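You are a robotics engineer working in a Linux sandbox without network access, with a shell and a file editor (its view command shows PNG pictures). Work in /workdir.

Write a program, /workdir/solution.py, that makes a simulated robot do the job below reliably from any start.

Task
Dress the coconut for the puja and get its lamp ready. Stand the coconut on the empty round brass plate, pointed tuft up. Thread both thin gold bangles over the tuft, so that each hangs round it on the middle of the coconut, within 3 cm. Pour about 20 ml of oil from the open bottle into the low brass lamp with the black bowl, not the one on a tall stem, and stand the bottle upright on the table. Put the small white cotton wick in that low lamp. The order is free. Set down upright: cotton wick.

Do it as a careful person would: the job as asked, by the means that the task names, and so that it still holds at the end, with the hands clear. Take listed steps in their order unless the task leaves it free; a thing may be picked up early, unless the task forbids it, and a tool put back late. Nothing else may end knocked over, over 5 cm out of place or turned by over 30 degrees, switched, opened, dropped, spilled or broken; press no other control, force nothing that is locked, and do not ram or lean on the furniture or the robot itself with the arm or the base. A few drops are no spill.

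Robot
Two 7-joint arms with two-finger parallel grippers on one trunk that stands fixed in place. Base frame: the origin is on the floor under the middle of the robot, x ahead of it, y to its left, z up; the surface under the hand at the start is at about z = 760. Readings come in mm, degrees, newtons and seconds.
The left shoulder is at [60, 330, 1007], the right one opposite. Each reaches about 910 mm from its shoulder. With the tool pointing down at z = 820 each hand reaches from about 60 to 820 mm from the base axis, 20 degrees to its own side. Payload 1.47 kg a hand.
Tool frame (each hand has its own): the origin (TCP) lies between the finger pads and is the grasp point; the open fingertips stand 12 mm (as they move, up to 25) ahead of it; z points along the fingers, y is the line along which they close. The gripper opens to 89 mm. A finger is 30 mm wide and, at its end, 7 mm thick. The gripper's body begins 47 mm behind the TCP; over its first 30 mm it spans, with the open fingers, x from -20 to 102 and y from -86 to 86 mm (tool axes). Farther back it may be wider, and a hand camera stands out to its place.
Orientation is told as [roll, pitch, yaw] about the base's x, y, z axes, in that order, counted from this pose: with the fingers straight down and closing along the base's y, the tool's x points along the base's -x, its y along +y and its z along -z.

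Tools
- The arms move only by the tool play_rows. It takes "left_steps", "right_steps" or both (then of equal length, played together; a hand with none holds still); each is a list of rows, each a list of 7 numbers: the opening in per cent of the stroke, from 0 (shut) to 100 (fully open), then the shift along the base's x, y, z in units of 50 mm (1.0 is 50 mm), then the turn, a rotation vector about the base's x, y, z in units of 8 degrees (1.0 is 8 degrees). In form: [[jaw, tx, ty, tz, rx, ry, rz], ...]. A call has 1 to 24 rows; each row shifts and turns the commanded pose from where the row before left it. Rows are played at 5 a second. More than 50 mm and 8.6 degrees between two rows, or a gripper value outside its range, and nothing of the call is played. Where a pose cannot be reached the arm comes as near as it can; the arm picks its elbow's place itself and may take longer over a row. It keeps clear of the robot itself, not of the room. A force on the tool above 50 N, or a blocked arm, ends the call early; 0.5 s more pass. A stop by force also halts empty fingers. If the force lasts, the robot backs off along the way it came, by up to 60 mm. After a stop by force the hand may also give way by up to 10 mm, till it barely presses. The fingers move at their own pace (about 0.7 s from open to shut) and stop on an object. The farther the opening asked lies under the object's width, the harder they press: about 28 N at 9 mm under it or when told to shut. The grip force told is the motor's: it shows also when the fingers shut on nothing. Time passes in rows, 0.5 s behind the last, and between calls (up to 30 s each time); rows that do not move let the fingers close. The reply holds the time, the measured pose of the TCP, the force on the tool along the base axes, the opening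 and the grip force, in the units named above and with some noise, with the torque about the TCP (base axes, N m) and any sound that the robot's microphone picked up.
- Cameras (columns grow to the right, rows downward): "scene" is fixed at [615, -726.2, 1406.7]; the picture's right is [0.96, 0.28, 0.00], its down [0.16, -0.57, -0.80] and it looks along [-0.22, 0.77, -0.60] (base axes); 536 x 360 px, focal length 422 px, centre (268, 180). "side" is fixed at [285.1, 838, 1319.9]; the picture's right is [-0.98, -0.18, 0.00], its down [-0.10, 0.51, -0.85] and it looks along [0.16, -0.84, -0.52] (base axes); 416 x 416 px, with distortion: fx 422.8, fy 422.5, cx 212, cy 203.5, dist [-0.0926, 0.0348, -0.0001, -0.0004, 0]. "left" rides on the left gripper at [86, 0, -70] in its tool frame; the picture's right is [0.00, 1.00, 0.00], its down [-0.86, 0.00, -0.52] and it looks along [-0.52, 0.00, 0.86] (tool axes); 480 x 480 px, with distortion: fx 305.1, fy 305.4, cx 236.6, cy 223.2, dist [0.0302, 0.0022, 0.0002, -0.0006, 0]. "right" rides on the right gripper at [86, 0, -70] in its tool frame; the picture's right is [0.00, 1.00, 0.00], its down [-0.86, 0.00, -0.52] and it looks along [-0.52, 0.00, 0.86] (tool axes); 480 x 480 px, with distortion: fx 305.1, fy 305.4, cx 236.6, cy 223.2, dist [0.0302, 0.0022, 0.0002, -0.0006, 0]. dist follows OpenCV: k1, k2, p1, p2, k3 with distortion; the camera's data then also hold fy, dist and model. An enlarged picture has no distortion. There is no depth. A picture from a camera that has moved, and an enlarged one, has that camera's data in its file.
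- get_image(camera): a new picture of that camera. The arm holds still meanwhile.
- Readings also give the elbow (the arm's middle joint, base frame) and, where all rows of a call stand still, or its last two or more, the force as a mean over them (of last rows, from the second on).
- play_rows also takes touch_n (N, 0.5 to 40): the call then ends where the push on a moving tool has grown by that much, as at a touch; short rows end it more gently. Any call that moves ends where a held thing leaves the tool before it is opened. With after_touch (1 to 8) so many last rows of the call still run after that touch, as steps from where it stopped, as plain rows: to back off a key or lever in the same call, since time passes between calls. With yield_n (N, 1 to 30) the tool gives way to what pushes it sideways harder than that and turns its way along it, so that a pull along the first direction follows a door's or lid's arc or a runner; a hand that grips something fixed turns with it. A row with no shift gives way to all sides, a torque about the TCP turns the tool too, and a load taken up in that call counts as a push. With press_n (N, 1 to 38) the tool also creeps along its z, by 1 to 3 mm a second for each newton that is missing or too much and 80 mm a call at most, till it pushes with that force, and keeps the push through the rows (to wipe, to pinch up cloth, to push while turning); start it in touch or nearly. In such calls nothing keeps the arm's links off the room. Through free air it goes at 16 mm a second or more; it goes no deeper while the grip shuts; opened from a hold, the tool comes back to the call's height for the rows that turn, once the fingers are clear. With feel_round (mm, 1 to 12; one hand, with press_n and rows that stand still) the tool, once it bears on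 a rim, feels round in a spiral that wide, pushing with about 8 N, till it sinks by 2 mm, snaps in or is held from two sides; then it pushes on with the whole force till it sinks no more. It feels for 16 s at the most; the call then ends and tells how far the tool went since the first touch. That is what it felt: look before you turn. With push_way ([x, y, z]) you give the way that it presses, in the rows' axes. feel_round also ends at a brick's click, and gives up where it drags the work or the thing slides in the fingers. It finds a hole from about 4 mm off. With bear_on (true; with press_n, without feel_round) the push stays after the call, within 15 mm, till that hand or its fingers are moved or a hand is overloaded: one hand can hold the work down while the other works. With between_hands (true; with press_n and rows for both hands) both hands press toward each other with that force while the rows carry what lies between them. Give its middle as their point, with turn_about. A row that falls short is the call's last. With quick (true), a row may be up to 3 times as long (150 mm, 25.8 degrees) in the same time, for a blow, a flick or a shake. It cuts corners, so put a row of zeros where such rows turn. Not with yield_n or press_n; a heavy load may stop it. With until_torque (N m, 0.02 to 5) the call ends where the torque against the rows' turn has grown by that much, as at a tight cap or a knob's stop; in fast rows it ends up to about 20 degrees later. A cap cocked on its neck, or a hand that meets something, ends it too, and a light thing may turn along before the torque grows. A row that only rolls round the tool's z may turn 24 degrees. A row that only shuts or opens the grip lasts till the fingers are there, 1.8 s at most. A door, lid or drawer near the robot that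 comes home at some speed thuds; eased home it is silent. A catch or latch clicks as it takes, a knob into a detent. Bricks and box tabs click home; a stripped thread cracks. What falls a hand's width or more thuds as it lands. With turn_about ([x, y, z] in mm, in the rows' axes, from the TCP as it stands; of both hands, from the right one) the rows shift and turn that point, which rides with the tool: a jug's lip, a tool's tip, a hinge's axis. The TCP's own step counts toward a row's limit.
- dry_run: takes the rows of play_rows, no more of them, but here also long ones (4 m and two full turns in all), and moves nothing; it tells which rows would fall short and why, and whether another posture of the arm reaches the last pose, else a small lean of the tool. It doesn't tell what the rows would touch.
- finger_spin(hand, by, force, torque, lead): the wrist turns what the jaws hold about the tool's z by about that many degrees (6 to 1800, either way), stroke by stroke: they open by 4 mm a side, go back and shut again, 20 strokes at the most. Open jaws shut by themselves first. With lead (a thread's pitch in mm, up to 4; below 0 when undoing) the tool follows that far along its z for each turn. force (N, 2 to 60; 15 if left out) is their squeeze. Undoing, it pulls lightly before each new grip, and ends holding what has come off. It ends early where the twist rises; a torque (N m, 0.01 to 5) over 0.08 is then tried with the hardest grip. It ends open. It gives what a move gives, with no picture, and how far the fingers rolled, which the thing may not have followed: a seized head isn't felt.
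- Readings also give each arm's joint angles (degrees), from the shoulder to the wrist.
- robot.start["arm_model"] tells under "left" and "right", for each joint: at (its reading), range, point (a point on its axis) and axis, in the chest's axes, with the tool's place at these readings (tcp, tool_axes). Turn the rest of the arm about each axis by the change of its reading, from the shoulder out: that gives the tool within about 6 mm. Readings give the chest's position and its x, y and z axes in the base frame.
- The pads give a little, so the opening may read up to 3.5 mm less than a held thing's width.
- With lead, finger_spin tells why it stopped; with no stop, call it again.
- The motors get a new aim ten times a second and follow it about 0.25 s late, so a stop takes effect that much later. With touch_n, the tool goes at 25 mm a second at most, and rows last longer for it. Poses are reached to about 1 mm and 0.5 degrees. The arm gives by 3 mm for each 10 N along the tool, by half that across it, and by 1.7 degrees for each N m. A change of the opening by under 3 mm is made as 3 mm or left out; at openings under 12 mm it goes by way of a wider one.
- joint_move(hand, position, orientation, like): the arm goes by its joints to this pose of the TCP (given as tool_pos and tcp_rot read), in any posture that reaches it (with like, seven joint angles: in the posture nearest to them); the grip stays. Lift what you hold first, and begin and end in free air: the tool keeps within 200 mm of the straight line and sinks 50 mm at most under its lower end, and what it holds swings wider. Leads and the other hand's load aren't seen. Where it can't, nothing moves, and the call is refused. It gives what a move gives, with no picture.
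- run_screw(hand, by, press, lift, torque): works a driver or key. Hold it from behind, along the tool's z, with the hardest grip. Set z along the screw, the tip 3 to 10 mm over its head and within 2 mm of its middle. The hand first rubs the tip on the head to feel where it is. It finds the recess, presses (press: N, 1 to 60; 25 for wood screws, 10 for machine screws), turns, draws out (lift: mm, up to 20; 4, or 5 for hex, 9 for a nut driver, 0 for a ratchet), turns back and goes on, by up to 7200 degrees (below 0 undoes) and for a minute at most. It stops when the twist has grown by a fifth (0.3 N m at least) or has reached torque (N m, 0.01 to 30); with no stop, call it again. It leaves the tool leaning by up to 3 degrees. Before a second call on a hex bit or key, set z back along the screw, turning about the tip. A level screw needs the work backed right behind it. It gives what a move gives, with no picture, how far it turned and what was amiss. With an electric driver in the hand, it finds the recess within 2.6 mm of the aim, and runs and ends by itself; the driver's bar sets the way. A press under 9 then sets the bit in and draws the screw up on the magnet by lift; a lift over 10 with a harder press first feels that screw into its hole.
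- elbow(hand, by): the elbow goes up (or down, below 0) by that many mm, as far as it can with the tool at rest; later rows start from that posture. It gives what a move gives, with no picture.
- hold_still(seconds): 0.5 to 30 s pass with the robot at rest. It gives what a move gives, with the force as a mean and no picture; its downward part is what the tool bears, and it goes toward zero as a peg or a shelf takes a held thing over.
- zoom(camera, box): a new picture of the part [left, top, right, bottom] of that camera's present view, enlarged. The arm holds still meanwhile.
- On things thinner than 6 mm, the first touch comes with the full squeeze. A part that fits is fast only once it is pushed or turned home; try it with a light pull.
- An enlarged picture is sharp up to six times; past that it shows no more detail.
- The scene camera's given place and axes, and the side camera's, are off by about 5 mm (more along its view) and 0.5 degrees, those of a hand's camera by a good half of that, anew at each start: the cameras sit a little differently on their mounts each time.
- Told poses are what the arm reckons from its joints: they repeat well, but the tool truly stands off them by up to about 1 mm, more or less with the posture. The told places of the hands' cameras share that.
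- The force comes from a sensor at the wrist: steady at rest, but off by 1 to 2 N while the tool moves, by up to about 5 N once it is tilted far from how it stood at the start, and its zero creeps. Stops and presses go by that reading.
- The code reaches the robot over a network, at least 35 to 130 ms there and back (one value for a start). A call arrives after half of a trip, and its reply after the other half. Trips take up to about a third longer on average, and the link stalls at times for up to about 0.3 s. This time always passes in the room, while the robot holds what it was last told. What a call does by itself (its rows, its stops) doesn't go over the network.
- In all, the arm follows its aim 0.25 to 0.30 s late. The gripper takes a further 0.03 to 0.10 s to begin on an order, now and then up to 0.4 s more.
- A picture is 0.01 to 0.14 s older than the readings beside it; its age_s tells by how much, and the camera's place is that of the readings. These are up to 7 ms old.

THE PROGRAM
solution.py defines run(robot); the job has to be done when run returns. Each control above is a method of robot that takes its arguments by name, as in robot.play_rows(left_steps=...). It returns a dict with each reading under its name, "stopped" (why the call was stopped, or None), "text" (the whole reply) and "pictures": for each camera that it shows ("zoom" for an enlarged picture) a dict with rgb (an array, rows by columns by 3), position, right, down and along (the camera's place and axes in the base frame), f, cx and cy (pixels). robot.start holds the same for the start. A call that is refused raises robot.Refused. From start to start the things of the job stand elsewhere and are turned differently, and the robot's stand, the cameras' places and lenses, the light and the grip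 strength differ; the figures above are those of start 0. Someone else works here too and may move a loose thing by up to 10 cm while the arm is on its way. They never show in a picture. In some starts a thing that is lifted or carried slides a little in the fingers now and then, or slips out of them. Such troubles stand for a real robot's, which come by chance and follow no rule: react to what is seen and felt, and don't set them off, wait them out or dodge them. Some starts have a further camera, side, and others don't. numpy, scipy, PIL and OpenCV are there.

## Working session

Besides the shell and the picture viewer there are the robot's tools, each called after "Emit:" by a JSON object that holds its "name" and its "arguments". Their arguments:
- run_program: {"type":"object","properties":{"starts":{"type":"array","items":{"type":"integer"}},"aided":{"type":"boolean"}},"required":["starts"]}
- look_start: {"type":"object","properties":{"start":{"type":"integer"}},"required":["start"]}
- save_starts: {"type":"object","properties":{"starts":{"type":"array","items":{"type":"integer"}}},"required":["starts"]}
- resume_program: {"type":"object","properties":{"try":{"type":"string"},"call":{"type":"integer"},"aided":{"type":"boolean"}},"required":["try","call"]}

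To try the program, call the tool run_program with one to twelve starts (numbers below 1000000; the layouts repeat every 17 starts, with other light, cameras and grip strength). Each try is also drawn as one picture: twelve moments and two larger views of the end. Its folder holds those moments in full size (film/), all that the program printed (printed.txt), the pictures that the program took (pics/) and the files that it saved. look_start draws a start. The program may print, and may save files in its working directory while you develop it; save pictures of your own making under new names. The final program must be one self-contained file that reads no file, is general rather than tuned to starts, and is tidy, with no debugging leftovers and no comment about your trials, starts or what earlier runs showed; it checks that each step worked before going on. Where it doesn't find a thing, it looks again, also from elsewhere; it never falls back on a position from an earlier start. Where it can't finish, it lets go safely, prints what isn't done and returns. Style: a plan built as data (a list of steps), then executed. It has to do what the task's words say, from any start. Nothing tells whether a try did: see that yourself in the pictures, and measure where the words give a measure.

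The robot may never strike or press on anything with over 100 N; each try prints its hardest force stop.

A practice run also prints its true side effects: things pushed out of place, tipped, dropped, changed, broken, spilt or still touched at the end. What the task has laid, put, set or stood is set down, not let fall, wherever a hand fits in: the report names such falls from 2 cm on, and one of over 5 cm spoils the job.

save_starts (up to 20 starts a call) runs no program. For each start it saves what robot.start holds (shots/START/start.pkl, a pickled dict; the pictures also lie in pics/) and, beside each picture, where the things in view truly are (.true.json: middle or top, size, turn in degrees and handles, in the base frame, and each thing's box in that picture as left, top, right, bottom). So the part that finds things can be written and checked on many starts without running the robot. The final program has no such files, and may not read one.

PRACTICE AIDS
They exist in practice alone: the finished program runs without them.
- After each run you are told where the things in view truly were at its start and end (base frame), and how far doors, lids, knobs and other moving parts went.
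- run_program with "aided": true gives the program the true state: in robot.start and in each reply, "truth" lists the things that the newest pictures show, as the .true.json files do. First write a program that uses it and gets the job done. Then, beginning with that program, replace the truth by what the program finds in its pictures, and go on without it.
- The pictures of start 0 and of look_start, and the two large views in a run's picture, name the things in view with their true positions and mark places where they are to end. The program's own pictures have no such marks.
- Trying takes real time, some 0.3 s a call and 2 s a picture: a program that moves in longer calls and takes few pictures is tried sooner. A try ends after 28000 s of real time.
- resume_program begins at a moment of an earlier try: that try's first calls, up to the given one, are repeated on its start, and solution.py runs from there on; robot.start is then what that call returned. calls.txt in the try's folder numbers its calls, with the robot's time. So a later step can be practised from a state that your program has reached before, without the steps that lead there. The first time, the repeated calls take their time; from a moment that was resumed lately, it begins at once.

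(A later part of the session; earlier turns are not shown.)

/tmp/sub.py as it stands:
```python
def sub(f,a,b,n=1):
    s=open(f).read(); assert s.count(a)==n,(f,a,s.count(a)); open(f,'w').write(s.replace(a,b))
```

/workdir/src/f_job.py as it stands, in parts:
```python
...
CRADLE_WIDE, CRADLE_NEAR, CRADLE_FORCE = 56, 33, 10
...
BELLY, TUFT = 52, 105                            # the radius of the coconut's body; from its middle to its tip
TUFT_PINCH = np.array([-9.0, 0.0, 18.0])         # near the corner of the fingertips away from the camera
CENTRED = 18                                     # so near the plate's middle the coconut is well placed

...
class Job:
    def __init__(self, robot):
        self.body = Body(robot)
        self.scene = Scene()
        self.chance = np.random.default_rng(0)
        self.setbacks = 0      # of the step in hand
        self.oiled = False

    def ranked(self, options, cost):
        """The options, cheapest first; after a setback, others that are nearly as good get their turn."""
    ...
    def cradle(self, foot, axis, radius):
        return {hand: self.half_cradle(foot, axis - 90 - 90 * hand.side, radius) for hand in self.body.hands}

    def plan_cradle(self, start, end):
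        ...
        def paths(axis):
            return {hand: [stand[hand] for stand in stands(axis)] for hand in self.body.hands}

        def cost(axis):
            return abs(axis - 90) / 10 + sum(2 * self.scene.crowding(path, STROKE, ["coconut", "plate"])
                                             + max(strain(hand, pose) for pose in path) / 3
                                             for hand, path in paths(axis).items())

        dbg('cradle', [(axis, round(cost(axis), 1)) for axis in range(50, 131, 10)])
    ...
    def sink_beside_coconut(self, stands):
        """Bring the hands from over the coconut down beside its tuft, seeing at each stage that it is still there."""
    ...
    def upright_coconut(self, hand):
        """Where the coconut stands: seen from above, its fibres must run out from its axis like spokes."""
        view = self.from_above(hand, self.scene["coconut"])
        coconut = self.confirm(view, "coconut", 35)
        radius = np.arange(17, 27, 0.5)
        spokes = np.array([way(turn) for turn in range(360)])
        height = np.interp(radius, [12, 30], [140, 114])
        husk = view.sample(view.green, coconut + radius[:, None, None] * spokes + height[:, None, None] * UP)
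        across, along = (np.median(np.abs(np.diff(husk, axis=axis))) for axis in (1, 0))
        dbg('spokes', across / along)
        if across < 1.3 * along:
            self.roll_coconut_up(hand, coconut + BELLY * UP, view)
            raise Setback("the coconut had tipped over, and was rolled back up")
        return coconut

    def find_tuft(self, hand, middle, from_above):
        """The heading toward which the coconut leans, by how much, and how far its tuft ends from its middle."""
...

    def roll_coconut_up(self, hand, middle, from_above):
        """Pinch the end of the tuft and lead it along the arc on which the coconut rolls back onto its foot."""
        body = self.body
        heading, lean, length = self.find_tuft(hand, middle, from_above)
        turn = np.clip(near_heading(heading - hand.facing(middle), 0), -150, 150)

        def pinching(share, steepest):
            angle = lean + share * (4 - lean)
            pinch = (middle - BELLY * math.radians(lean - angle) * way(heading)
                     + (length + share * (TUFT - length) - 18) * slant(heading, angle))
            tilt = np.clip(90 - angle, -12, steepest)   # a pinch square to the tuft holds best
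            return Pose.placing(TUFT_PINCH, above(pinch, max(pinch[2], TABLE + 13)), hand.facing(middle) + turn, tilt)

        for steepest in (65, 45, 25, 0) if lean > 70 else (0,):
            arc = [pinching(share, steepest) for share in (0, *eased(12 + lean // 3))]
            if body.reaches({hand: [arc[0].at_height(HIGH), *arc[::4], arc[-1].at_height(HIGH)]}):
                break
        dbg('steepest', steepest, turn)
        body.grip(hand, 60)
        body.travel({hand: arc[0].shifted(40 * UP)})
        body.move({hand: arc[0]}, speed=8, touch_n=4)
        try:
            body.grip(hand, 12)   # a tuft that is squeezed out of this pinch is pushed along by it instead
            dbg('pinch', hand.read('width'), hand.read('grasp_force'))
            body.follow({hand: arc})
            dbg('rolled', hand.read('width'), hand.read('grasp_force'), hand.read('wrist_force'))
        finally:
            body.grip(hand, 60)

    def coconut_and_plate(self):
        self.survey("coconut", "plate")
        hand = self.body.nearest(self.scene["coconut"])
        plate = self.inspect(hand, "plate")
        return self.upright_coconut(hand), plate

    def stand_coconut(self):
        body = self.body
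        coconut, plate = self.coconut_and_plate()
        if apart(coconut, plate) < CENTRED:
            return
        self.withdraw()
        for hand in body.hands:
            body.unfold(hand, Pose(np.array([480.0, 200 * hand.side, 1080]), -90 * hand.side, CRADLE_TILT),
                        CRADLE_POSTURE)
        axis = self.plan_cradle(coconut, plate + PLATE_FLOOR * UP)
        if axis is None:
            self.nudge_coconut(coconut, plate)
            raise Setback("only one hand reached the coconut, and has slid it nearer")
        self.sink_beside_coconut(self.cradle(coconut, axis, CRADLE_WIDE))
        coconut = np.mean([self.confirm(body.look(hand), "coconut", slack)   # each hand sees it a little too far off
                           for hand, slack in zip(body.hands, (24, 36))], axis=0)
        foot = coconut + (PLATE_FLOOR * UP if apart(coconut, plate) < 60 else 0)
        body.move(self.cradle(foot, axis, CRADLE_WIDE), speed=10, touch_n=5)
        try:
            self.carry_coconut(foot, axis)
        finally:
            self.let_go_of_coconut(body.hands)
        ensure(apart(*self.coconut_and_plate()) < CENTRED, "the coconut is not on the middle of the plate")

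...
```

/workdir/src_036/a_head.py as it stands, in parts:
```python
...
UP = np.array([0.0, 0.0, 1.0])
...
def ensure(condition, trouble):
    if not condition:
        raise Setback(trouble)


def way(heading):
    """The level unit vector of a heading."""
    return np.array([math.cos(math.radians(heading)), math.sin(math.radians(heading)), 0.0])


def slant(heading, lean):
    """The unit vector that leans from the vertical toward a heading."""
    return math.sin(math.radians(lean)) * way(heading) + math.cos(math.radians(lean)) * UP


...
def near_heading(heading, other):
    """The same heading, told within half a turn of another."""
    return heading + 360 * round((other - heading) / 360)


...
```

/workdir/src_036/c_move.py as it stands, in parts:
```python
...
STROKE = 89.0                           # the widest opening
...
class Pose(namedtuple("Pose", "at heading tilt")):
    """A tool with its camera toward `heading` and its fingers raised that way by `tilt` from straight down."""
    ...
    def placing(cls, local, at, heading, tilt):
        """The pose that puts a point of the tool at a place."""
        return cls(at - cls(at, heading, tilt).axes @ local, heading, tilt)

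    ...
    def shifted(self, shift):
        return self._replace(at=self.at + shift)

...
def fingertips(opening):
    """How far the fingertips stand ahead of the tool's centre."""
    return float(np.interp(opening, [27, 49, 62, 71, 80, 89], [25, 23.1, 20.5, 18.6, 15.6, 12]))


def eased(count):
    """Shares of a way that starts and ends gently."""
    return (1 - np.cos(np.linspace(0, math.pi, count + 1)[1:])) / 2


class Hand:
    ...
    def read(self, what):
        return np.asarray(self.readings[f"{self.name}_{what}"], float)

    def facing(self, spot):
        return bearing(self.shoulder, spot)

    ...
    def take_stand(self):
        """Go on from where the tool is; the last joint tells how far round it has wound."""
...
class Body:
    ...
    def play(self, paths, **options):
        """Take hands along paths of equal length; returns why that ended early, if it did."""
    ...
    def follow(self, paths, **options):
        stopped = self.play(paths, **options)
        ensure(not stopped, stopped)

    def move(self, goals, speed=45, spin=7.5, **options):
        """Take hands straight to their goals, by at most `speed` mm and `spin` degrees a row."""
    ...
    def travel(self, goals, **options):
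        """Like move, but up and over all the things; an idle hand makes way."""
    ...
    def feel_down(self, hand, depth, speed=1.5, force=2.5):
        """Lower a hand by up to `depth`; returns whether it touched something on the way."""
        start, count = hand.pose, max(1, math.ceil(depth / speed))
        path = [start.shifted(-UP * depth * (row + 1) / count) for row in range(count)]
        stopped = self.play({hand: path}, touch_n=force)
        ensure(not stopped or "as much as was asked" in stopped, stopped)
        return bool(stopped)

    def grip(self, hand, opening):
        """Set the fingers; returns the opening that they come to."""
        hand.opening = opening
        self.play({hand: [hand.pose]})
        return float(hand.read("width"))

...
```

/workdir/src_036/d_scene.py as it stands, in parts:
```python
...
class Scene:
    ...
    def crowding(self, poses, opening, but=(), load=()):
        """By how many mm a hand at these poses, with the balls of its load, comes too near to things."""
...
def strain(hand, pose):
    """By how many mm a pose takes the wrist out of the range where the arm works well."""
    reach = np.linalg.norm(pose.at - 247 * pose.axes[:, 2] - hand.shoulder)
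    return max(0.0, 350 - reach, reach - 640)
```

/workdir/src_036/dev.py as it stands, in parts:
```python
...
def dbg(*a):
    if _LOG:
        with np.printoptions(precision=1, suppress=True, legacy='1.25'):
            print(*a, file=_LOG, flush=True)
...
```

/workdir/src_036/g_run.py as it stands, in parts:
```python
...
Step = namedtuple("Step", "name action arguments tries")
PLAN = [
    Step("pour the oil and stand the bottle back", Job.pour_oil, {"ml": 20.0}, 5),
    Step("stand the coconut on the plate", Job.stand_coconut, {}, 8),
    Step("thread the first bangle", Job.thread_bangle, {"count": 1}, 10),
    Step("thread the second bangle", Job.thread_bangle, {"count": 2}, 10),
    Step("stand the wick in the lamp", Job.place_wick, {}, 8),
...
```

```bash
cd /workdir; grep -E "cradle|STOP|confirm coconut" runs/038_start137/log.txt | cut -c1-330; grep -A1 STOP runs/038_start137/log.txt | cut -c1-200 | head -5; ls runs/038_start137/pics | grep -v json | tr '\n' ' '; python3 - <<'E'
import json,glob
for f in sorted(glob.glob('/workdir/runs/038_start137/pics/*true.json'))[:1]: print(f)
E
grep -h "^cradle \[" runs/0[13]*_start{18,35,103,120}/log.txt 2>/dev/null | cut -c1-200
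```

```text
confirm coconut [591. 390. 760.] [Sighting(score=0.9347268342971802, at=array([582.5, 384. , 760. ]))]
cradle [(50, 124.2), (60, 115.2), (70, 79.8), (80, 30.1), (90, 23.1), (100, 35.2), (110, 48.7), (120, 71.3), (130, 114.5)]
confirm coconut [582.5 384.  760. ] [Sighting(score=0.7284764647483826, at=array([580.5, 372.5, 760. ]))]
confirm coconut [580.5 372.5 760. ] [Sighting(score=0.6837990283966064, at=array([581., 392., 760.]))]
    #22 t159.0 19 l [588.1, 457.8, 807.9] F [-0.2, 0.1, 0.3] w 88.9 J [-24, 50, -10, 79, 46, 92, -144] r [574.1, 307.9, 806.5] F [2.1, -0.9, 1.7] w 88.5 J [36, 67, 22, 60, 45, 22, -84] STOP stopped in row 18 (left hand): the force on the tool changed by as much as was asked; the commanded pose now l
confirm coconut [589.5 388.5 760. ] [Sighting(score=0.9115819931030273, at=array([582.5, 384.5, 760. ]))]
cradle [(50, 124.4), (60, 115.4), (70, 80.0), (80, 30.3), (90, 23.2), (100, 35.3), (110, 48.8), (120, 71.4), (130, 114.7)]
confirm coconut [582.5 384.5 760. ] [Sighting(score=0.7338360548019409, at=array([580.5, 372.5, 760. ]))]
confirm coconut [580.5 372.5 760. ] [Sighting(score=0.702203631401062, at=array([581., 391., 760.]))]
    #46 t199.3 19 l [587.4, 456.5, 807.3] F [0.0, 0.0, 0.2] w 88.9 J [-23, 50, -11, 79, 47, 92, -144] r [573.4, 307.8, 806.3] F [2.5, -0.9, 2.1] w 88.5 J [36, 67, 22, 60, 44, 22, -84] STOP stopped in row 18 (left hand): the force on the tool changed by as much as was asked; the commanded pose now l
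confirm coconut [591. 390. 760.] [Sighting(score=0.9149161577224731, at=array([582.5, 384.5, 760. ]))]
cradle [(50, 124.4), (60, 115.4), (70, 79.6), (80, 28.4), (90, 23.2), (100, 35.3), (110, 48.8), (120, 71.5), (130, 114.6)]
confirm coconut [582.5 384.5 760. ] [Sighting(score=0.7357487678527832, at=array([580.5, 373. , 760. ]))]
confirm coconut [580.5 373.  760. ] [Sighting(score=0.6925843954086304, at=array([581., 391., 760.]))]
    #70 t239.9 19 l [587.8, 456.4, 806.4] F [-0.7, -0.7, 0.5] w 88.9 J [-23, 49, -10, 80, 46, 91, -144] r [574.1, 306.8, 805.1] F [2.2, -1.5, 2.3] w 88.5 J [37, 67, 20, 59, 46, 24, -85] STOP stopped in row 19 (left hand): the force on the tool changed by as much as was asked; the commanded pose now l
    #22 t159.0 19 l [588.1, 457.8, 807.9] F [-0.2, 0.1, 0.3] w 88.9 J [-24, 50, -10, 79, 46, 92, -144] r [574.1, 307.9, 806.5] F [2.1, -0.9, 1.7] w 88.5 J [36, 67, 22, 60, 45, 22, -84] STOP stopped in
SETBACK coconut stopped in row 18 (left hand): the force on the tool changed by as much as was asked; the commanded pose now lies on the row's line, as far along as the tool got
--
    #46 t199.3 19 l [587.4, 456.5, 807.3] F [0.0, 0.0, 0.2] w 88.9 J [-23, 50, -11, 79, 47, 92, -144] r [573.4, 307.8, 806.3] F [2.5, -0.9, 2.1] w 88.5 J [36, 67, 22, 60, 44, 22, -84] STOP stopped in 
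SETBACK coconut stopped in row 18 (left hand): the force on the tool changed by as much as was asked; the commanded pose now lies on the row's line, as far along as the tool got
143_left.png 144_right.png 147_zoom.png 149_zoom.png 158_left.png 160_left.png 162_left.png 164_left.png 165_right.png 172_left.png 173_right.png 175_zoom.png 177_zoom.png 186_left.png 188_left.png 190_left.png 192_left.png 193_right.png 199_left.png 200_right.png 203_zoom.png 205_zoom.png 213_left.png 215_left.png 217_left.png 219_left.png 220_right.png cradle [(50, 47.7), (60, 36.6), (70, 26.7), (80, 18.7), (90, 22.2), (100, 34.2), (110, 47.9), (120, 63.2), (130, 87.0)]
cradle [(50, 47.5), (60, 36.8), (70, 27.1), (80, 18.9), (90, 22.2), (100, 34.3), (110, 48.2), (120, 63.6), (130, 87.6)]
cradle [(50, 100.5), (60, 102.1), (70, 91.3), (80, 58.1), (90, 45.8), (100, 40.7), (110, 44.9), (120, 60.5), (130, 84.3)]
cradle [(50, 133.8), (60, 134.7), (70, 95.4), (80, 45.5), (90, 33.9), (100, 33.9), (110, 47.4), (120, 80.1), (130, 116.7)]
cradle [(50, 125.8), (60, 136.8), (70, 93.4), (80, 39.7), (90, 23.0), (100, 35.0), (110, 48.5), (120, 76.1), (130, 115.1)]
cradle [(50, 125.5), (60, 126.5), (70, 89.2), (80, 33.4), (90, 22.8), (100, 34.9), (110, 48.3), (120, 79.0), (130, 115.1)]
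cradle [(50, 125.5), (60, 126.5), (70, 89.2), (80, 31.4), (90, 22.8), (100, 34.9), (110, 48.3), (120, 79.0), (130, 115.1)]
cradle [(50, 135.1), (60, 126.1), (70, 88.7), (80, 43.0), (90, 26.5), (100, 34.6), (110, 48.1), (120, 75.7), (130, 115.5)]
cradle [(50, 135.1), (60, 126.1), (70, 88.7), (80, 43.0), (90, 26.5), (100, 34.6), (110, 48.1), (120, 75.7), (130, 114.4)]
cradle [(50, 136.2), (60, 84.6), (70, 53.7), (80, 34.0), (90, 31.7), (100, 42.7), (110, 55.4), (120, 69.4), (130, 90.9)]
cradle [(50, 95.1), (60, 53.4), (70, 6.8), (80, 4.5), (90, 12.1), (100, 23.7), (110, 37.0), (120, 51.2), (130, 73.7)]
```

```bash
cd /workdir; grep -E "^(tuft|pinch|rolled|steepest|tipped|TR|SETBACK)" runs/02[6-9]_*/log.txt runs/035_start122/log.txt | sed 's/runs\///; s/\/log.txt//' | cut -c1-170 | head -150; cat hooks/roll.py
```

```text
026_start103:tuft 1.88 2 [479.5 620.9 784.4] 106 106
026_start103:TRUTH before [480. 621. 784.] (106, 106) [([501.0, 545.0, 804.0], 110)]
026_start103:pinch 19.9 22.6
026_start103:rolled 16.8 8.6 [-0.1 -0.5 12.5]
026_start103:TRUTH after [([535.0, 413.0, 838.0], 0)]
026_start103:SETBACK up the coconut had tipped over, and was rolled back up
027_start44:TRUTH tipped 70 30 [([609.0, 225.0, 832.0], 40)]
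027_start44:TRUTH before [([609.0, 225.0, 832.0], 40)]
027_start44:tuft 2.91 108 54 38
027_start44:TRUTH after [([609.0, 225.0, 832.0], 40)]
027_start44:SETBACK up a pose is out of reach
027_start44:TRUTH before [([609.0, 225.0, 832.0], 40)]
027_start44:TRUTH after [([609.0, 225.0, 832.0], 40)]
027_start44:SETBACK up a pose is out of reach
027_start44:TRUTH before [([609.0, 225.0, 832.0], 40)]
027_start44:TRUTH after [([609.0, 225.0, 832.0], 40)]
027_start44:SETBACK up a pose is out of reach
027_start44:TRUTH before [([609.0, 225.0, 832.0], 40)]
027_start44:TRUTH after [([609.0, 225.0, 832.0], 40)]
027_start44:SETBACK up a pose is out of reach
027_start44:TRUTH before [([609.0, 225.0, 832.0], 40)]
027_start44:TRUTH after [([609.0, 225.0, 832.0], 40)]
027_start44:SETBACK up a pose is out of reach
027_start44:TRUTH before [([609.0, 225.0, 832.0], 40)]
027_start44:TRUTH after [([609.0, 225.0, 832.0], 40)]
027_start44:SETBACK tip a pose is out of reach
027_start44:TRUTH before [([609.0, 225.0, 832.0], 40)]
027_start44:TRUTH after [([609.0, 225.0, 832.0], 40)]
027_start44:SETBACK up a pose is out of reach
027_start44:TRUTH before [([609.0, 225.0, 832.0], 40)]
027_start44:TRUTH after [([609.0, 225.0, 832.0], 40)]
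027_start44:SETBACK up a pose is out of reach
027_start44:TRUTH before [([609.0, 225.0, 832.0], 40)]
027_start44:TRUTH after [([609.0, 225.0, 832.0], 40)]
027_start44:SETBACK up a pose is out of reach
027_start44:TRUTH before [([609.0, 225.0, 832.0], 40)]
027_start44:TRUTH after [([609.0, 225.0, 832.0], 40)]
027_start44:SETBACK up a pose is out of reach
027_start44:TRUTH before [([609.0, 225.0, 832.0], 40)]
027_start44:TRUTH after [([609.0, 225.0, 832.0], 40)]
027_start44:SETBACK up a pose is out of reach
027_start44:TRUTH before [([609.0, 225.0, 832.0], 40)]
027_start44:TRUTH after [([609.0, 225.0, 832.0], 40)]
027_start44:SETBACK tip a pose is out of reach
027_start44:TRUTH before [([609.0, 225.0, 832.0], 40)]
027_start44:TRUTH after [([609.0, 225.0, 832.0], 40)]
027_start44:SETBACK up a pose is out of reach
027_start44:TRUTH before [([609.0, 225.0, 832.0], 40)]
027_start44:TRUTH after [([609.0, 225.0, 832.0], 40)]
027_start44:SETBACK up a pose is out of reach
027_start44:TRUTH before [([609.0, 225.0, 832.0], 40)]
027_start44:TRUTH after [([609.0, 225.0, 832.0], 40)]
027_start44:SETBACK up a pose is out of reach
027_start44:TRUTH before [([609.0, 225.0, 832.0], 40)]
027_start44:TRUTH after [([609.0, 225.0, 832.0], 40)]
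027_start44:SETBACK up a pose is out of reach
027_start44:TRUTH before [([609.0, 225.0, 832.0], 40)]
027_start44:TRUTH after [([609.0, 225.0, 832.0], 40)]
027_start44:SETBACK up a pose is out of reach
027_start44:TRUTH before [([609.0, 225.0, 832.0], 40)]
027_start44:TRUTH after [([609.0, 225.0, 832.0], 40)]
027_start44:SETBACK tip a pose is out of reach
027_start44:TRUTH before [([609.0, 225.0, 832.0], 40)]
027_start44:TRUTH after [([609.0, 225.0, 832.0], 40)]
027_start44:SETBACK up a pose is out of reach
027_start44:TRUTH before [([609.0, 225.0, 832.0], 40)]
027_start44:TRUTH after [([609.0, 225.0, 832.0], 40)]
027_start44:SETBACK up a pose is out of reach
027_start44:TRUTH before [([609.0, 225.0, 832.0], 40)]
027_start44:TRUTH after [([609.0, 225.0, 832.0], 40)]
027_start44:SETBACK up a pose is out of reach
027_start44:TRUTH before [([609.0, 225.0, 832.0], 40)]
027_start44:TRUTH after [([609.0, 225.0, 832.0], 40)]
027_start44:SETBACK up a pose is out of reach
027_start44:TRUTH before [([609.0, 225.0, 832.0], 40)]
027_start44:TRUTH after [([609.0, 225.0, 832.0], 40)]
027_start44:SETBACK up a pose is out of reach
027_start46:TRUTH tipped 40 30 [([539.0, 173.0, 832.0], 40)]
027_start46:TRUTH before [([539.0, 173.0, 832.0], 40)]
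027_start46:TRUTH after [([539.0, 173.0, 832.0], 40)]
027_start46:SETBACK up a pose is out of reach
027_start46:TRUTH before [([539.0, 173.0, 832.0], 40)]
027_start46:tuft 2.89 102 36 42
027_start46:TRUTH after [([525.0, 172.0, 832.0], 40)]
027_start46:SETBACK up the fingers did not close on the tuft
027_start46:TRUTH before [([525.0, 172.0, 832.0], 40)]
027_start46:tuft 2.79 100 40 44
027_start46:TRUTH after [([516.0, 165.0, 832.0], 40)]
027_start46:SETBACK up the fingers did not close on the tuft
027_start46:TRUTH before [([516.0, 165.0, 832.0], 40)]
027_start46:tuft 2.79 102 42 42
027_start46:TRUTH after [([507.0, 164.0, 832.0], 40)]
027_start46:SETBACK up the fingers did not close on the tuft
027_start46:TRUTH before [([507.0, 164.0, 832.0], 40)]
027_start46:tuft 2.49 106 56 42
027_start46:TRUTH after [([502.0, 159.0, 832.0], 40)]
027_start46:SETBACK up the fingers did not close on the tuft
027_start46:TRUTH before [([502.0, 159.0, 832.0], 40)]
027_start46:tuft 2.33 104 56 44
027_start46:TRUTH after [([513.0, 147.0, 833.0], 38)]
027_start46:SETBACK tip the fingers did not close on the tuft
027_start46:TRUTH before [([503.0, 158.0, 832.0], 40)]
027_start46:tuft 2.36 106 56 42
027_start46:TRUTH after [([499.0, 152.0, 832.0], 40)]
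027_start46:SETBACK up the fingers did not close on the tuft
027_start46:TRUTH before [([499.0, 152.0, 832.0], 40)]
027_start46:tuft 2.39 106 56 42
027_start46:TRUTH after [([492.0, 150.0, 832.0], 40)]
027_start46:SETBACK up the fingers did not close on the tuft
027_start46:TRUTH before [([492.0, 150.0, 832.0], 40)]
027_start46:tuft 2.28 102 64 46
027_start46:TRUTH after [([491.0, 150.0, 832.0], 40)]
027_start46:SETBACK up the fingers did not close on the tuft
027_start46:TRUTH before [([490.0, 150.0, 832.0], 40)]
027_start46:tuft 2.09 102 66 52
027_start46:TRUTH after [([491.0, 150.0, 832.0], 40)]
027_start46:SETBACK up the fingers did not close on the tuft
027_start46:TRUTH before [([491.0, 150.0, 832.0], 40)]
027_start46:tuft 2.32 106 66 46
027_start46:TRUTH after [([509.0, 138.0, 832.0], 40)]
027_start46:SETBACK up the fingers did not close on the tuft
027_start46:TRUTH before [([509.0, 138.0, 832.0], 40)]
027_start46:tuft 2.8 100 46 44
027_start46:TRUTH after [([500.0, 133.0, 832.0], 40)]
027_start46:SETBACK tip the fingers did not close on the tuft
027_start46:TRUTH before [([501.0, 132.0, 832.0], 40)]
027_start46:tuft 2.74 102 48 44
027_start46:TRUTH after [([494.0, 127.0, 832.0], 40)]
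027_start46:SETBACK up the fingers did not close on the tuft
027_start46:TRUTH before [([495.0, 127.0, 832.0], 40)]
027_start46:tuft 2.82 106 50 42
027_start46:TRUTH after [([471.0, 131.0, 832.0], 40)]
027_start46:SETBACK up the fingers did not close on the tuft
027_start46:TRUTH before [([471.0, 131.0, 832.0], 40)]
027_start46:tuft 2.29 102 72 54
027_start46:TRUTH after [([471.0, 131.0, 832.0], 40)]
027_start46:SETBACK up the fingers did not close on the tuft
027_start46:TRUTH before [([471.0, 131.0, 832.0], 40)]
027_start46:tuft 2.12 102 72 54
027_start46:TRUTH after [([471.0, 131.0, 832.0], 40)]
027_start46:SETBACK up the fingers did not close on the tuft
027_start46:TRUTH before [([471.0, 131.0, 832.0], 40)]
027_start46:tuft 2.1 102 78 42
027_start46:TRUTH after [([466.0, 123.0, 832.0], 40)]
027_start46:SETBACK up the fingers did not close on the tuft
027_start46:TRUTH before [([466.0, 123.0, 832.0], 40)]
027_start46:tuft 1.93 98 78 48
027_start46:TRUTH after [([462.0, 122.0, 832.0], 40)]
027_start46:SETBACK tip the fingers did not close on the tuft
027_start46:TRUTH before [([462.0, 122.0, 832.0], 40)]
def _tr(job, tag):
    for cam in ('scene', 'left'):
        t = job.body.robot.get_image(camera=cam).get('truth'); t = t['things'] if isinstance(t, dict) else t
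        c = [(x['centre'], x['tilt']) for x in t if 'coconut' in x['name']]
        if c: break
    dbg('TRUTH', tag, c)
_roll = Job.roll_coconut_up
def _roll2(self, *a):
    _tr(self, 'before')
    try: _roll(self, *a)
    finally: _tr(self, 'after')
Job.roll_coconut_up = _roll2
```

```bash
cd /workdir; cat src/b_see.py; head -30 runs/035_start122/calls.txt | tr '\n' ';'
```

```text
# ---------------------------------------------------------------- seeing

# A thing is known by a level circle, at a height over its foot: a colour fills the
# ring `on` (inner and outer radius), and the colour `foil` is absent from the rings `off`.
Mark = namedtuple("Mark", "height colour on foil off least")
MARKS = {
    "plate": Mark(18, "brass", (79, 89.5), "brass", [(89.5, 99)], 0.45),
    "coconut": Mark(50, "husk", (35, 54), "husk", [(56, 70)], 0.35),
    "lamp": Mark(43, "dish", (33.5, 39), "dish", [(39.5, 47)], 0.42),
    "bottle": Mark(133, "red", (12.6, 15.6), "red", [(4, 9.5), (18.5, 23)], 0.3),
    "bangle": Mark(2.5, "gold", (32, 35), "gold", [(23, 28), (39, 44)], 0.3),
    "wick": Mark(5, "white", (0, 7.5), "solid", [(11, 17)], 0.55),
}
BALANCE = 81   # a bangle on the plate's rim leans outward if its middle is farther than this from the plate's
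Sighting = namedtuple("Sighting", "score at")
NEAR_SIZES = (0.91, 0.94, 0.97, 1.0, 1.03, 1.06)   # from close by, the play in a camera's mount changes sizes


def ring_kernel(radii, step):
    size = math.ceil(radii[1] / step) + 1
    radius = np.hypot(*np.mgrid[-size:size + 1, -size:size + 1]) * step
    kernel = ramp(radius, radii[1] + step / 2, radii[1] - step / 2)
    if radii[0] > 0:
        kernel *= ramp(radius, radii[0] - step / 2, radii[0] + step / 2)
    return (kernel / kernel.sum()).astype(np.float32)


def level_grid(centre, reach, step):
    """Points round a centre at its height, with rows along x and columns along y."""
    counts = np.ceil(np.broadcast_to(reach, 2) / step).astype(int)
    x, y = np.mgrid[-counts[0]:counts[0] + 1, -counts[1]:counts[1] + 1] * step
    return centre + np.stack([x, y, np.zeros_like(x)], -1)


class View:
    """A picture, sorted into colours by ratios that do not depend on the exposure."""

    def __init__(self, picture):
        self.camera = {key: np.asarray(value, float) for key, value in picture.items()
                       if key in ("position", "right", "down", "along", "f", "fy", "cx", "cy", "dist")
                       and value is not None}
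        rgb = cv2.GaussianBlur(np.asarray(picture["rgb"], np.float32), (0, 0), 0.6)
        red, green, blue = cv2.split(np.log(rgb + 4))
        self.green = green
        yellow, pale = green - (red + blue) / 2, blue - red
        woody = (np.abs(yellow) < 0.05) & (pale < -0.3)
        grey = ramp(pale, -0.52, -0.38) * ramp(green - np.median(green), 0.65, 0.5)
        yellow += 0.01
        pale -= np.percentile(pale[woody], 40) if woody.mean() > 0.15 else -0.65
        warm, cloth = ramp(pale, 0.45, 0.28), ramp(pale, 1.1, 1.3)
        wood = ramp(np.abs(yellow), 0.08, 0.05) * warm
        brass = ramp(yellow, 0.1, 0.2) * warm
        husk = ramp(yellow, 0.025, 0.065) * ramp(yellow, 0.22, 0.17) * ramp(pale, 0.25, 0.1)
        pool = binary_erosion(binary_fill_holes(brass > 0.5)) * (1 - husk)
        self.colours = {
            "wood": wood,
            "flat": np.maximum(wood, cloth),
            "solid": 1 - np.maximum(wood, cloth),
            "brass": brass,
            "dish": np.maximum(brass, pool),
            "glint": brass * ramp(cv2.morphologyEx(green, cv2.MORPH_TOPHAT, np.ones((13, 13))), 0.2, 0.5),
            "gold": ramp(yellow, 0.02, 0.14) * warm,
            "husk": husk,
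            "red": ramp(yellow, -0.02, -0.16) * warm,
            "grey": grey,
            "white": (1 - warm) * ramp(pale, 1.0, 0.85) * ramp(green, 4.0, 4.4),
        }

    def sample(self, layer, points):
        """The values of a layer of the picture at a 2-D array of points in the room."""
        camera = self.camera
        rays = points - camera["position"]
        depth = np.maximum(rays @ camera["along"], 1.0)
        x, y = np.clip(rays @ camera["right"] / depth, -2, 2), np.clip(rays @ camera["down"] / depth, -2, 2)
        k1, k2, p1, p2, k3 = camera.get("dist", np.zeros(5))
        r2 = x * x + y * y
        gain = 1 + r2 * (k1 + r2 * (k2 + r2 * k3))
        u = camera["cx"] + camera["f"] * (x * gain + 2 * p1 * x * y + p2 * (r2 + 2 * x * x))
        v = camera["cy"] + camera.get("fy", camera["f"]) * (y * gain + 2 * p2 * x * y + p1 * (r2 + 2 * y * y))
        return cv2.remap(layer.astype(np.float32), u.astype(np.float32), v.astype(np.float32), cv2.INTER_LINEAR)

    def find(self, mark, near, reach, step=0.5, sizes=(1.0,)):
        """Where things with this mark stand on the level of `near`, within reach of it; best first."""
        rim = mark.off[-1][1] * max(sizes) + 2 * step
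        grid = level_grid(near + mark.height * UP, np.add(reach, rim), step)
        colour, foil = (self.sample(self.colours[name], grid) for name in (mark.colour, mark.foil))

        def fit(size):
            on, *off = (ring_kernel(size * np.array(radii), step) for radii in (mark.on, *mark.off))
            return cv2.filter2D(colour, -1, on) - 1.5 * np.max([cv2.filter2D(foil, -1, ring) for ring in off], axis=0)

        score = np.max([fit(size) for size in sizes], axis=0)
        inner = (slice(int(rim / step), -int(rim / step)),) * 2
        score, grid = score[inner], grid[inner]
        found = []
        while score.max() > mark.least and len(found) < 6:
            peak = np.unravel_index(score.argmax(), score.shape)
            found.append(Sighting(float(score[peak]), above(grid[peak], near[2])))
            score[np.linalg.norm(grid - grid[peak], axis=-1) < rim] = 0
        return found

    def tuft_fit(self, tips, axes):
        """For a 2-D array of points and directions, how well a coconut's tuft that ends there fits the picture."""
        aside = np.cross(axes, tips - self.camera["position"])
        aside /= np.linalg.norm(aside, axis=-1, keepdims=True)

        def husk(off, *aheads):
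            return np.mean([self.sample(self.colours["husk"], tips + ahead * axes + off * aside)
                            for ahead in aheads], axis=0)

        return husk(0, -3, -7, -12, -18) - np.max([husk(0, 4, 8), husk(-14, -4, -10), husk(14, -4, -10)], 0)

    def leaning_bangle(self, plate):
        """Heading and distance, from the plate's middle, of a bangle that leans on its rim; None if none does."""
        radius, turn = np.meshgrid(np.arange(54.0, 125, 2), np.radians(np.arange(-75, 76, 5)), indexing="ij")
        lean = np.interp(radius, [BALANCE - 1, BALANCE + 1, 124], [0.26, -0.44, -0.26])

        def outer_arc(outward, size):
            along = size * np.cos(turn)
            local = np.dstack([radius + along * np.cos(lean), size * np.sin(turn),
                               np.interp(radius, [92, 124], [15, 10]) + along * np.sin(lean)])
            arc = plate + local @ [way(outward), way(outward + 90), UP]
            return self.sample(self.colours["glint"], arc).mean(axis=1)

        score = np.array([outer_arc(outward, 32.5) - np.maximum(outer_arc(outward, 26), outer_arc(outward, 39))
                          for outward in range(360)])
        outward, row = np.unravel_index(score.argmax(), score.shape)
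        dbg('stray', round(float(score.max()), 2), outward, radius[row, 0])
        return (float(outward), float(radius[row, 0])) if score.max() > 0.35 else None


1 5.4 s play_rows;2 9.1 s play_rows;3 9.2 s get_image;4 9.3 s get_image;5 13.1 s play_rows;6 13.2 s zoom;7 16.0 s play_rows;8 16.1 s zoom;9 18.3 s play_rows;10 21.6 s joint_move;11 24.9 s joint_move;12 25.1 s dry_run;13 28.7 s play_rows;14 29.6 s play_rows;15 29.7 s get_image;16 29.8 s get_image;17 30.7 s play_rows;18 35.4 s play_rows;19 36.2 s play_rows;20 36.3 s get_image;21 36.4 s get_image;22 39.9 s play_rows;23 40.0 s zoom;24 43.1 s play_rows;25 43.2 s zoom;26 45.2 s play_rows;27 45.3 s zoom;28 48.0 s play_rows;29 48.1 s zoom;30 48.3 s dry_run;
```

```bash
cd /workdir; grep -E "^(tuft|pinch|rolled|steepest|TRUTH (tipped|after)|SETBACK)" runs/02[89]_*/log.txt runs/035_start122/log.txt | sed 's/runs\///; s/\/log.txt//' | cut -c1-110 | awk 'NR<=110'; ls -d runs/02[5-9]*
```

```text
028_start44:TRUTH tipped 70 26 [([667.0, 264.0, 809.0], 97)]
028_start44:tuft 2.97 100 34 94
028_start44:pinch 25.8 27.7
028_start44:rolled 23.1 27.3 [1.  0.3 7.6]
028_start44:TRUTH after [([559.0, 194.0, 838.0], 1)]
028_start44:SETBACK up the coconut had tipped over, and was rolled back up
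028_start44:TRUTH tipped 160 85 [([511.0, 212.0, 818.0], 71)]
028_start44:tuft 2.88 104 162 76
028_start44:pinch 20.4 28.3
028_start44:TRUTH after [([565.0, 169.0, 838.0], 27)]
028_start44:SETBACK up stopped in row 22 (left hand): the held thing left the tool; the commanded pose is now 
028_start44:tuft 1.72 102 124 30
028_start44:pinch 30.9 28.4
028_start44:rolled 29.2 28.1 [ 0.2 -0.2 -5.7]
028_start44:TRUTH after [([585.0, 144.0, 838.0], 0)]
028_start44:SETBACK up the coconut had tipped over, and was rolled back up
028_start44:TRUTH tipped 290 20 [([652.0, 45.0, 806.0], 101)]
028_start44:tuft 2.95 106 292 102
028_start44:TRUTH after [([652.0, 45.0, 806.0], 101)]
028_start44:SETBACK up a pose is out of reach
028_start44:tuft 2.97 104 292 102
028_start44:TRUTH after [([652.0, 45.0, 806.0], 101)]
028_start44:SETBACK up a pose is out of reach
028_start44:tuft 2.92 102 292 100
028_start44:TRUTH after [([652.0, 45.0, 806.0], 101)]
028_start44:SETBACK up a pose is out of reach
028_start44:tuft 2.96 104 292 102
028_start44:TRUTH after [([652.0, 45.0, 806.0], 101)]
028_start44:SETBACK up a pose is out of reach
028_start44:tuft 2.99 106 292 102
028_start44:TRUTH after [([652.0, 45.0, 806.0], 101)]
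028_start44:SETBACK tip a pose is out of reach
028_start44:tuft 2.94 106 292 102
028_start44:TRUTH after [([652.0, 45.0, 806.0], 101)]
028_start44:SETBACK up a pose is out of reach
028_start44:tuft 2.91 106 292 102
028_start44:TRUTH after [([652.0, 45.0, 806.0], 101)]
028_start44:SETBACK up a pose is out of reach
028_start44:tuft 2.97 100 292 98
028_start44:TRUTH after [([652.0, 45.0, 806.0], 101)]
028_start44:SETBACK up a pose is out of reach
028_start44:tuft 2.96 108 292 104
028_start44:TRUTH after [([652.0, 45.0, 806.0], 101)]
028_start44:SETBACK up a pose is out of reach
028_start46:TRUTH tipped 40 26 [([623.0, 143.0, 808.0], 98)]
028_start46:tuft 2.88 106 28 104
028_start46:pinch 23.2 28.4
028_start46:TRUTH after [([536.0, 150.0, 832.0], 40)]
028_start46:SETBACK up stopped in row 24 (left hand): the held thing left the tool; the commanded pose is now 
028_start46:tuft 2.63 102 52 44
028_start46:pinch 12.8 2.1
028_start46:rolled 12.0 0.0 [0.8 2.3 2.4]
028_start46:TRUTH after [([508.0, 108.0, 839.0], 2)]
028_start46:SETBACK up the coconut had tipped over, and was rolled back up
028_start46:TRUTH tipped 120 85 [([464.0, 189.0, 804.0], 110)]
028_start46:tuft 3.0 104 128 106
028_start46:pinch 19.5 21.6
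028_start46:TRUTH after [([410.0, 127.0, 801.0], 115)]
028_start46:SETBACK up stopped in row 24 (left hand): the held thing left the tool; the commanded pose is now 
028_start46:tuft 2.97 106 126 114
028_start46:pinch 18.5 16.6
028_start46:TRUTH after [([466.0, 42.0, 832.0], 43)]
028_start46:SETBACK up stopped in row 11 (left hand): the held thing left the tool; the commanded pose is now 
028_start46:tuft 2.89 102 120 46
028_start46:pinch 14.5 8.2
028_start46:TRUTH after [([463.0, 129.0, 801.0], 115)]
028_start46:SETBACK up stopped in row 12 (left hand): the held thing left the tool; the commanded pose is now 
028_start46:tuft 2.99 108 108 114
028_start46:pinch 16.5 13.5
028_start46:rolled 12.8 4.1 [-1.5  4.2  3.6]
028_start46:TRUTH after [([442.0, 69.0, 801.0], 115)]
028_start46:SETBACK up the coconut had tipped over, and was rolled back up
028_start46:tuft 2.98 108 100 114
028_start46:pinch 16.8 13.7
028_start46:rolled 14.0 6.2 [-2.   3.9 13.5]
028_start46:TRUTH after [([459.0, 46.0, 802.0], 116)]
028_start46:SETBACK tip the coconut had tipped over, and was rolled back up
028_start46:tuft 2.99 108 80 116
028_start46:pinch 17.5 16.3
028_start46:TRUTH after [([451.0, -35.0, 832.0], 43)]
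028_start46:SETBACK up stopped in row 7 (left hand): the held thing left the tool; the commanded pose is now t
028_start46:tuft 2.87 108 76 42
028_start46:pinch 24.8 27.9
028_start46:rolled 23.5 28.3 [ 0.  -0.6  7.3]
028_start46:TRUTH after [([440.0, -92.0, 838.0], 0)]
028_start46:SETBACK up the coconut had tipped over, and was rolled back up
028_start46:TRUTH tipped 250 40 [([423.0, -133.0, 832.0], 40)]
028_start46:tuft 2.99 108 238 38
028_start46:pinch 23.2 27.5
028_start46:rolled 21.2 22.8 [ 0.3 -0.5 12.5]
028_start46:TRUTH after [([452.0, -77.0, 838.0], 0)]
028_start46:SETBACK up the coconut had tipped over, and was rolled back up
028_start48:TRUTH tipped 50 26 [([591.0, 414.0, 824.0], 60)]
028_start48:tuft 2.99 104 34 60
028_start48:pinch 24.8 27.6
028_start48:rolled 23.3 28.0 [ 0.4 -0.3  6.9]
028_start48:TRUTH after [([521.0, 367.0, 838.0], 0)]
028_start48:SETBACK up the coconut had tipped over, and was rolled back up
028_start48:TRUTH tipped 120 85 [([469.0, 446.0, 804.0], 110)]
028_start48:tuft 2.67 104 110 106
028_start48:pinch 19.6 21.7
028_start48:rolled 13.7 6.2 [-1.3  4.  14.1]
028_start48:TRUTH after [([462.0, 418.0, 804.0], 113)]
028_start48:SETBACK up the coconut had tipped over, and was rolled back up
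028_start48:tuft 2.25 102 110 98
028_start48:pinch 11.8 0.1
028_start48:rolled 11.8 0.0 [ 0.4 -0.3 -0.4]
028_start48:TRUTH after [([471.0, 417.0, 804.0], 110)]
028_start48:SETBACK up the coconut had tipped over, and was rolled back up
028_start48:tuft 2.23 106 106 106
runs/025_start62
runs/026_start103
runs/027_start44
runs/027_start46
runs/027_start48
runs/027_start62
runs/028_start44
runs/028_start46
runs/028_start48
runs/028_start62
runs/029_start103
runs/029_start31
runs/029_start48
runs/029_start62
```

```bash
cd /workdir; grep -E "^(tuft|pinch|rolled|steepest|TRUTH (tipped|after)|SETBACK)" runs/029_*/log.txt runs/035_start122/log.txt | sed 's/runs\///; s/\/log.txt//; s/^0.._start//' | cut -c1-100 | awk 'NR<=120'
```

```text
103:TRUTH tipped 150 85 [([445.0, 354.0, 801.0], 115)]
103:tuft 2.9 108 136 116
103:steepest 65 134.143181154928
103:pinch 24.0 27.6
103:rolled 22.3 27.0 [-2.9  3.1 15.6]
103:TRUTH after [([558.0, 248.0, 838.0], 0)]
103:SETBACK up the coconut had tipped over, and was rolled back up
103:TRUTH tipped 110 80 [([535.0, 304.0, 818.0], 71)]
103:tuft 2.6 102 116 74
103:steepest 65 120.96462708811201
103:pinch 25.6 28.2
103:rolled 24.8 27.6 [-0.6  1.   8.9]
103:TRUTH after [([577.0, 215.0, 838.0], 0)]
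103:SETBACK up the coconut had tipped over, and was rolled back up
103:TRUTH tipped 150 90 [([507.0, 251.0, 809.0], 95)]
103:tuft 2.96 104 136 94
103:steepest 25 147.0482010825169
103:pinch 25.9 28.3
103:rolled 23.2 28.4 [-1.4  1.1 13. ]
103:TRUTH after [([603.0, 158.0, 838.0], 1)]
103:SETBACK up the coconut had tipped over, and was rolled back up
31:TRUTH tipped 90 85 [([474.0, 309.0, 838.0], 0)]
31:TRUTH tipped 50 80 [([485.0, 424.0, 802.0], 120)]
31:tuft 2.74 100 48 110
31:steepest 65 37.47162621293376
31:pinch 13.1 2.9
31:TRUTH after [([482.0, 417.0, 802.0], 120)]
31:SETBACK up stopped in row 6 (left hand): the held thing left the tool; the commanded pose is now 
31:tuft 2.72 110 42 118
31:steepest 65 32.099026095235004
31:TRUTH after [([482.0, 417.0, 802.0], 120)]
31:SETBACK up stopped in row 7 (left hand): the force on the tool changed by as much as was asked; t
31:tuft 2.36 106 42 116
31:steepest 65 32.178109077579535
31:TRUTH after [([482.0, 417.0, 802.0], 120)]
31:SETBACK up stopped in row 8 (left hand): the force on the tool changed by as much as was asked; t
31:tuft 2.6 102 44 112
31:steepest 65 34.178109077579535
31:TRUTH after [([482.0, 417.0, 802.0], 120)]
31:SETBACK up stopped in row 8 (left hand): the force on the tool changed by as much as was asked; t
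31:tuft 2.64 100 44 110
31:steepest 65 34.178109077579535
31:pinch 12.5 1.6
31:rolled 11.5 0.1 [ 0.3  0.1 -0.7]
31:TRUTH after [([460.0, 402.0, 809.0], 95)]
31:SETBACK tip the coconut had tipped over, and was rolled back up
31:tuft 2.55 106 40 92
31:steepest 65 31.859561044925478
31:pinch 22.4 27.2
31:rolled 21.1 23.6 [ 5.1  4.3 15.9]
31:TRUTH after [([462.0, 388.0, 802.0], 120)]
31:SETBACK up the coconut had tipped over, and was rolled back up
31:tuft 2.42 104 30 112
31:steepest 45 23.290163192243067
31:pinch 13.1 3.9
31:TRUTH after [([460.0, 385.0, 802.0], 120)]
31:SETBACK up stopped in row 8 (left hand): the held thing left the tool; the commanded pose is now 
31:tuft 2.57 102 28 114
31:steepest 45 21.530180014826826
31:TRUTH after [([460.0, 385.0, 802.0], 120)]
31:SETBACK up stopped in row 8 (left hand): the force on the tool changed by as much as was asked; t
31:tuft 2.76 110 24 118
31:steepest 45 17.530180014826826
31:TRUTH after [([460.0, 385.0, 802.0], 120)]
31:SETBACK up stopped in row 7 (left hand): the force on the tool changed by as much as was asked; t
48:TRUTH tipped 90 85 [([517.0, 443.0, 809.0], 95)]
48:tuft 2.21 104 88 92
48:steepest 65 76.28974358859605
48:pinch 24.8 27.5
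48:rolled 23.3 27.9 [-1.3  1.1 19.8]
48:TRUTH after [([514.0, 323.0, 838.0], 2)]
48:SETBACK up the coconut had tipped over, and was rolled back up
48:TRUTH tipped 60 80 [([544.0, 383.0, 804.0], 102)]
48:tuft 2.25 104 104 100
48:steepest 65 99.98994912222794
48:pinch 12.6 3.6
48:TRUTH after [([544.0, 375.0, 804.0], 102)]
48:SETBACK up stopped in row 1 (left hand): the held thing left the tool; the commanded pose is now 
48:tuft 2.17 108 104 102
48:steepest 65 100.94398904711447
48:pinch 21.1 25.2
48:rolled 19.6 26.4 [-2.   3.9 23.3]
48:TRUTH after [([440.0, 290.0, 805.0], 110)]
48:SETBACK up the coconut had tipped over, and was rolled back up
48:tuft 2.45 106 142 110
48:steepest 45 148.31646023566418
48:pinch 21.8 25.2
48:rolled 18.1 16.4 [-3.4  4.7 20.6]
48:TRUTH after [([464.0, 285.0, 804.0], 113)]
48:SETBACK up the coconut had tipped over, and was rolled back up
48:tuft 2.43 104 124 106
48:steepest 65 132.13010235415598
48:pinch 24.1 27.4
48:TRUTH after [([481.0, 257.0, 814.0], 87)]
48:SETBACK up stopped in row 19 (left hand): the held thing left the tool; the commanded pose is now
48:tuft 2.62 108 120 86
48:steepest 65 131.61673425127015
48:pinch 20.4 27.6
48:rolled 18.9 24.3 [-1.9  2.8 26.7]
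48:TRUTH after [([544.0, 151.0, 838.0], 0)]
48:SETBACK tip the coconut had tipped over, and was rolled back up
62:TRUTH tipped 120 85 [([516.0, 394.0, 804.0], 102)]
62:tuft 2.8 104 116 104
62:steepest 65 110.01651412522877
62:pinch 24.8 27.3
62:rolled 22.7 27.3 [-0.5  2.  16.6]
62:TRUTH after [([573.0, 276.0, 838.0], 1)]
62:SETBACK up the coconut had tipped over, and was rolled back up
62:TRUTH tipped 110 80 [([557.0, 319.0, 824.0], 60)]
62:tuft 2.93 102 136 60
62:steepest 0 138.29284458027294
62:pinch 30.1 27.6
62:rolled 27.5 27.6 [-0.4 -0.5  3.7]
62:TRUTH after [([615.0, 261.0, 838.0], 0)]
62:SETBACK up the coconut had tipped over, and was rolled back up
62:TRUTH tipped 150 90 [([480.0, 441.0, 804.0], 110)]
62:tuft 2.99 106 146 110
62:steepest 45 132.73402176119993
62:pinch 23.2 27.9
62:rolled 19.5 25.9 [-3.   1.6 19.5]
```

```bash
cd /workdir; python3 - <<'E'
import sys,re; sys.path.insert(0,'v')
from sub import sub
f='src/f_job.py'
s=open(f).read()
a=s.index('    def roll_coconut_up('); b=s.index('    def coconut_and_plate(')
s=s[:a]+'''    def roll_coconut_up(self, hand, middle, from_above):
        """Roll a tipped coconut back toward its foot: by its belly while the tuft is low, else by the tuft."""
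        heading, lean, length = self.find_tuft(hand, middle, from_above)
        self.body.grip(hand, ROLL_OPENING)
        if lean > TUFT_LOW:
            self.roll_by_belly(hand, middle, heading, min(46, lean - 48))
        else:
            self.roll_by_tuft(hand, middle, heading, lean, length)

    def roll_by_belly(self, hand, middle, heading, angle):
        """Lay the fingertips on the coconut like two rails, and draw them away from its tuft."""
        body, rail = self.body, math.sqrt(BELLY ** 2 - (ROLL_OPENING / 2) ** 2)
        stroke = math.radians(angle) * (BELLY + rail)
        turn = (heading - hand.facing(middle) + 90) % 180 - 90
        start = middle + 0.2 * stroke * way(heading) + (rail + fingertips(ROLL_OPENING) + 14) * UP
        body.travel({hand: Pose(start, hand.facing(middle) + turn, 0)})
        ensure(body.feel_down(hand, 28, speed=2), "the fingers did not meet the coconut")
        dbg('belly', hand.pose.at - start)
        body.play({hand: [hand.pose.shifted(-stroke * share * way(heading)) for share in eased(24)]}, press_n=7)
        hand.take_stand()

    def roll_by_tuft(self, hand, middle, heading, lean, length):
        """Pinch the end of the tuft and lead it along the arc on which the coconut rolls back onto its foot."""
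        body = self.body
        turn = np.clip(near_heading(heading - hand.facing(middle), 0), -150, 150)

        def pinching(share):
            angle = lean + share * (4 - lean)
            pinch = (middle - BELLY * math.radians(lean - angle) * way(heading)
                     + (length + share * (TUFT - length) - 18) * slant(heading, angle))
            return Pose.placing(TUFT_PINCH, pinch, hand.facing(middle) + turn, 0)

        body.travel({hand: pinching(0).shifted(40 * UP)})
        body.move({hand: pinching(0)}, speed=8, touch_n=4)
        try:
            body.grip(hand, 12)   # a tuft that is squeezed out of this pinch is pushed along by it instead
            dbg('pinch', hand.read('width'), hand.read('grasp_force'))
            body.follow({hand: [pinching(share) for share in eased(12 + lean // 3)]})
            dbg('rolled', hand.read('width'), hand.read('grasp_force'), hand.read('wrist_force'))
        finally:
            body.grip(hand, ROLL_OPENING)

'''+s[b:]
open(f,'w').write(s)
sub(f,'''CENTRED = 18 ''','''TUFT_LOW = 66                                    # leaning by more, the coconut has its tuft too low to be pinched
ROLL_OPENING = 60                                # of the fingers that roll it up
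CENTRED = 18 ''')
sub(f,'"the coconut had tipped over, and was rolled back up"','"the coconut had tipped over, and was rolled back"')
# axis memory
sub(f,'''        self.oiled = False
''','''        self.oiled = False
        self.cradled = []      # the lines along which the hands have tried to take the coconut
''')
sub(f,'''            return abs(axis - 90) / 10 + sum(2 * self.scene.crowding(path, STROKE, ["coconut", "plate"])
                                             + max(strain(hand, pose) for pose in path) / 3
                                             for hand, path in paths(axis).items())
''','''            return abs(axis - 90) / 10 + 10 * self.cradled.count(axis) + sum(
                2 * self.scene.crowding(path, STROKE, ["coconut", "plate"])
                + max(strain(hand, pose) for pose in path) / 3 for hand, path in paths(axis).items())
''')
sub(f,'''        self.sink_beside_coconut(self.cradle(coconut, axis, CRADLE_WIDE))
''','''        self.sink_beside_coconut(self.cradle(coconut, axis, CRADLE_WIDE))
        self.cradled.append(axis)
''')
E
cat > hooks/up.py <<'E'
PLAN[:] = [Step("coconut", Job.stand_coconut, {}, 8)]
E
python3 build.py hooks/roll.py hooks/up.py
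```

```text
1329 lines
```

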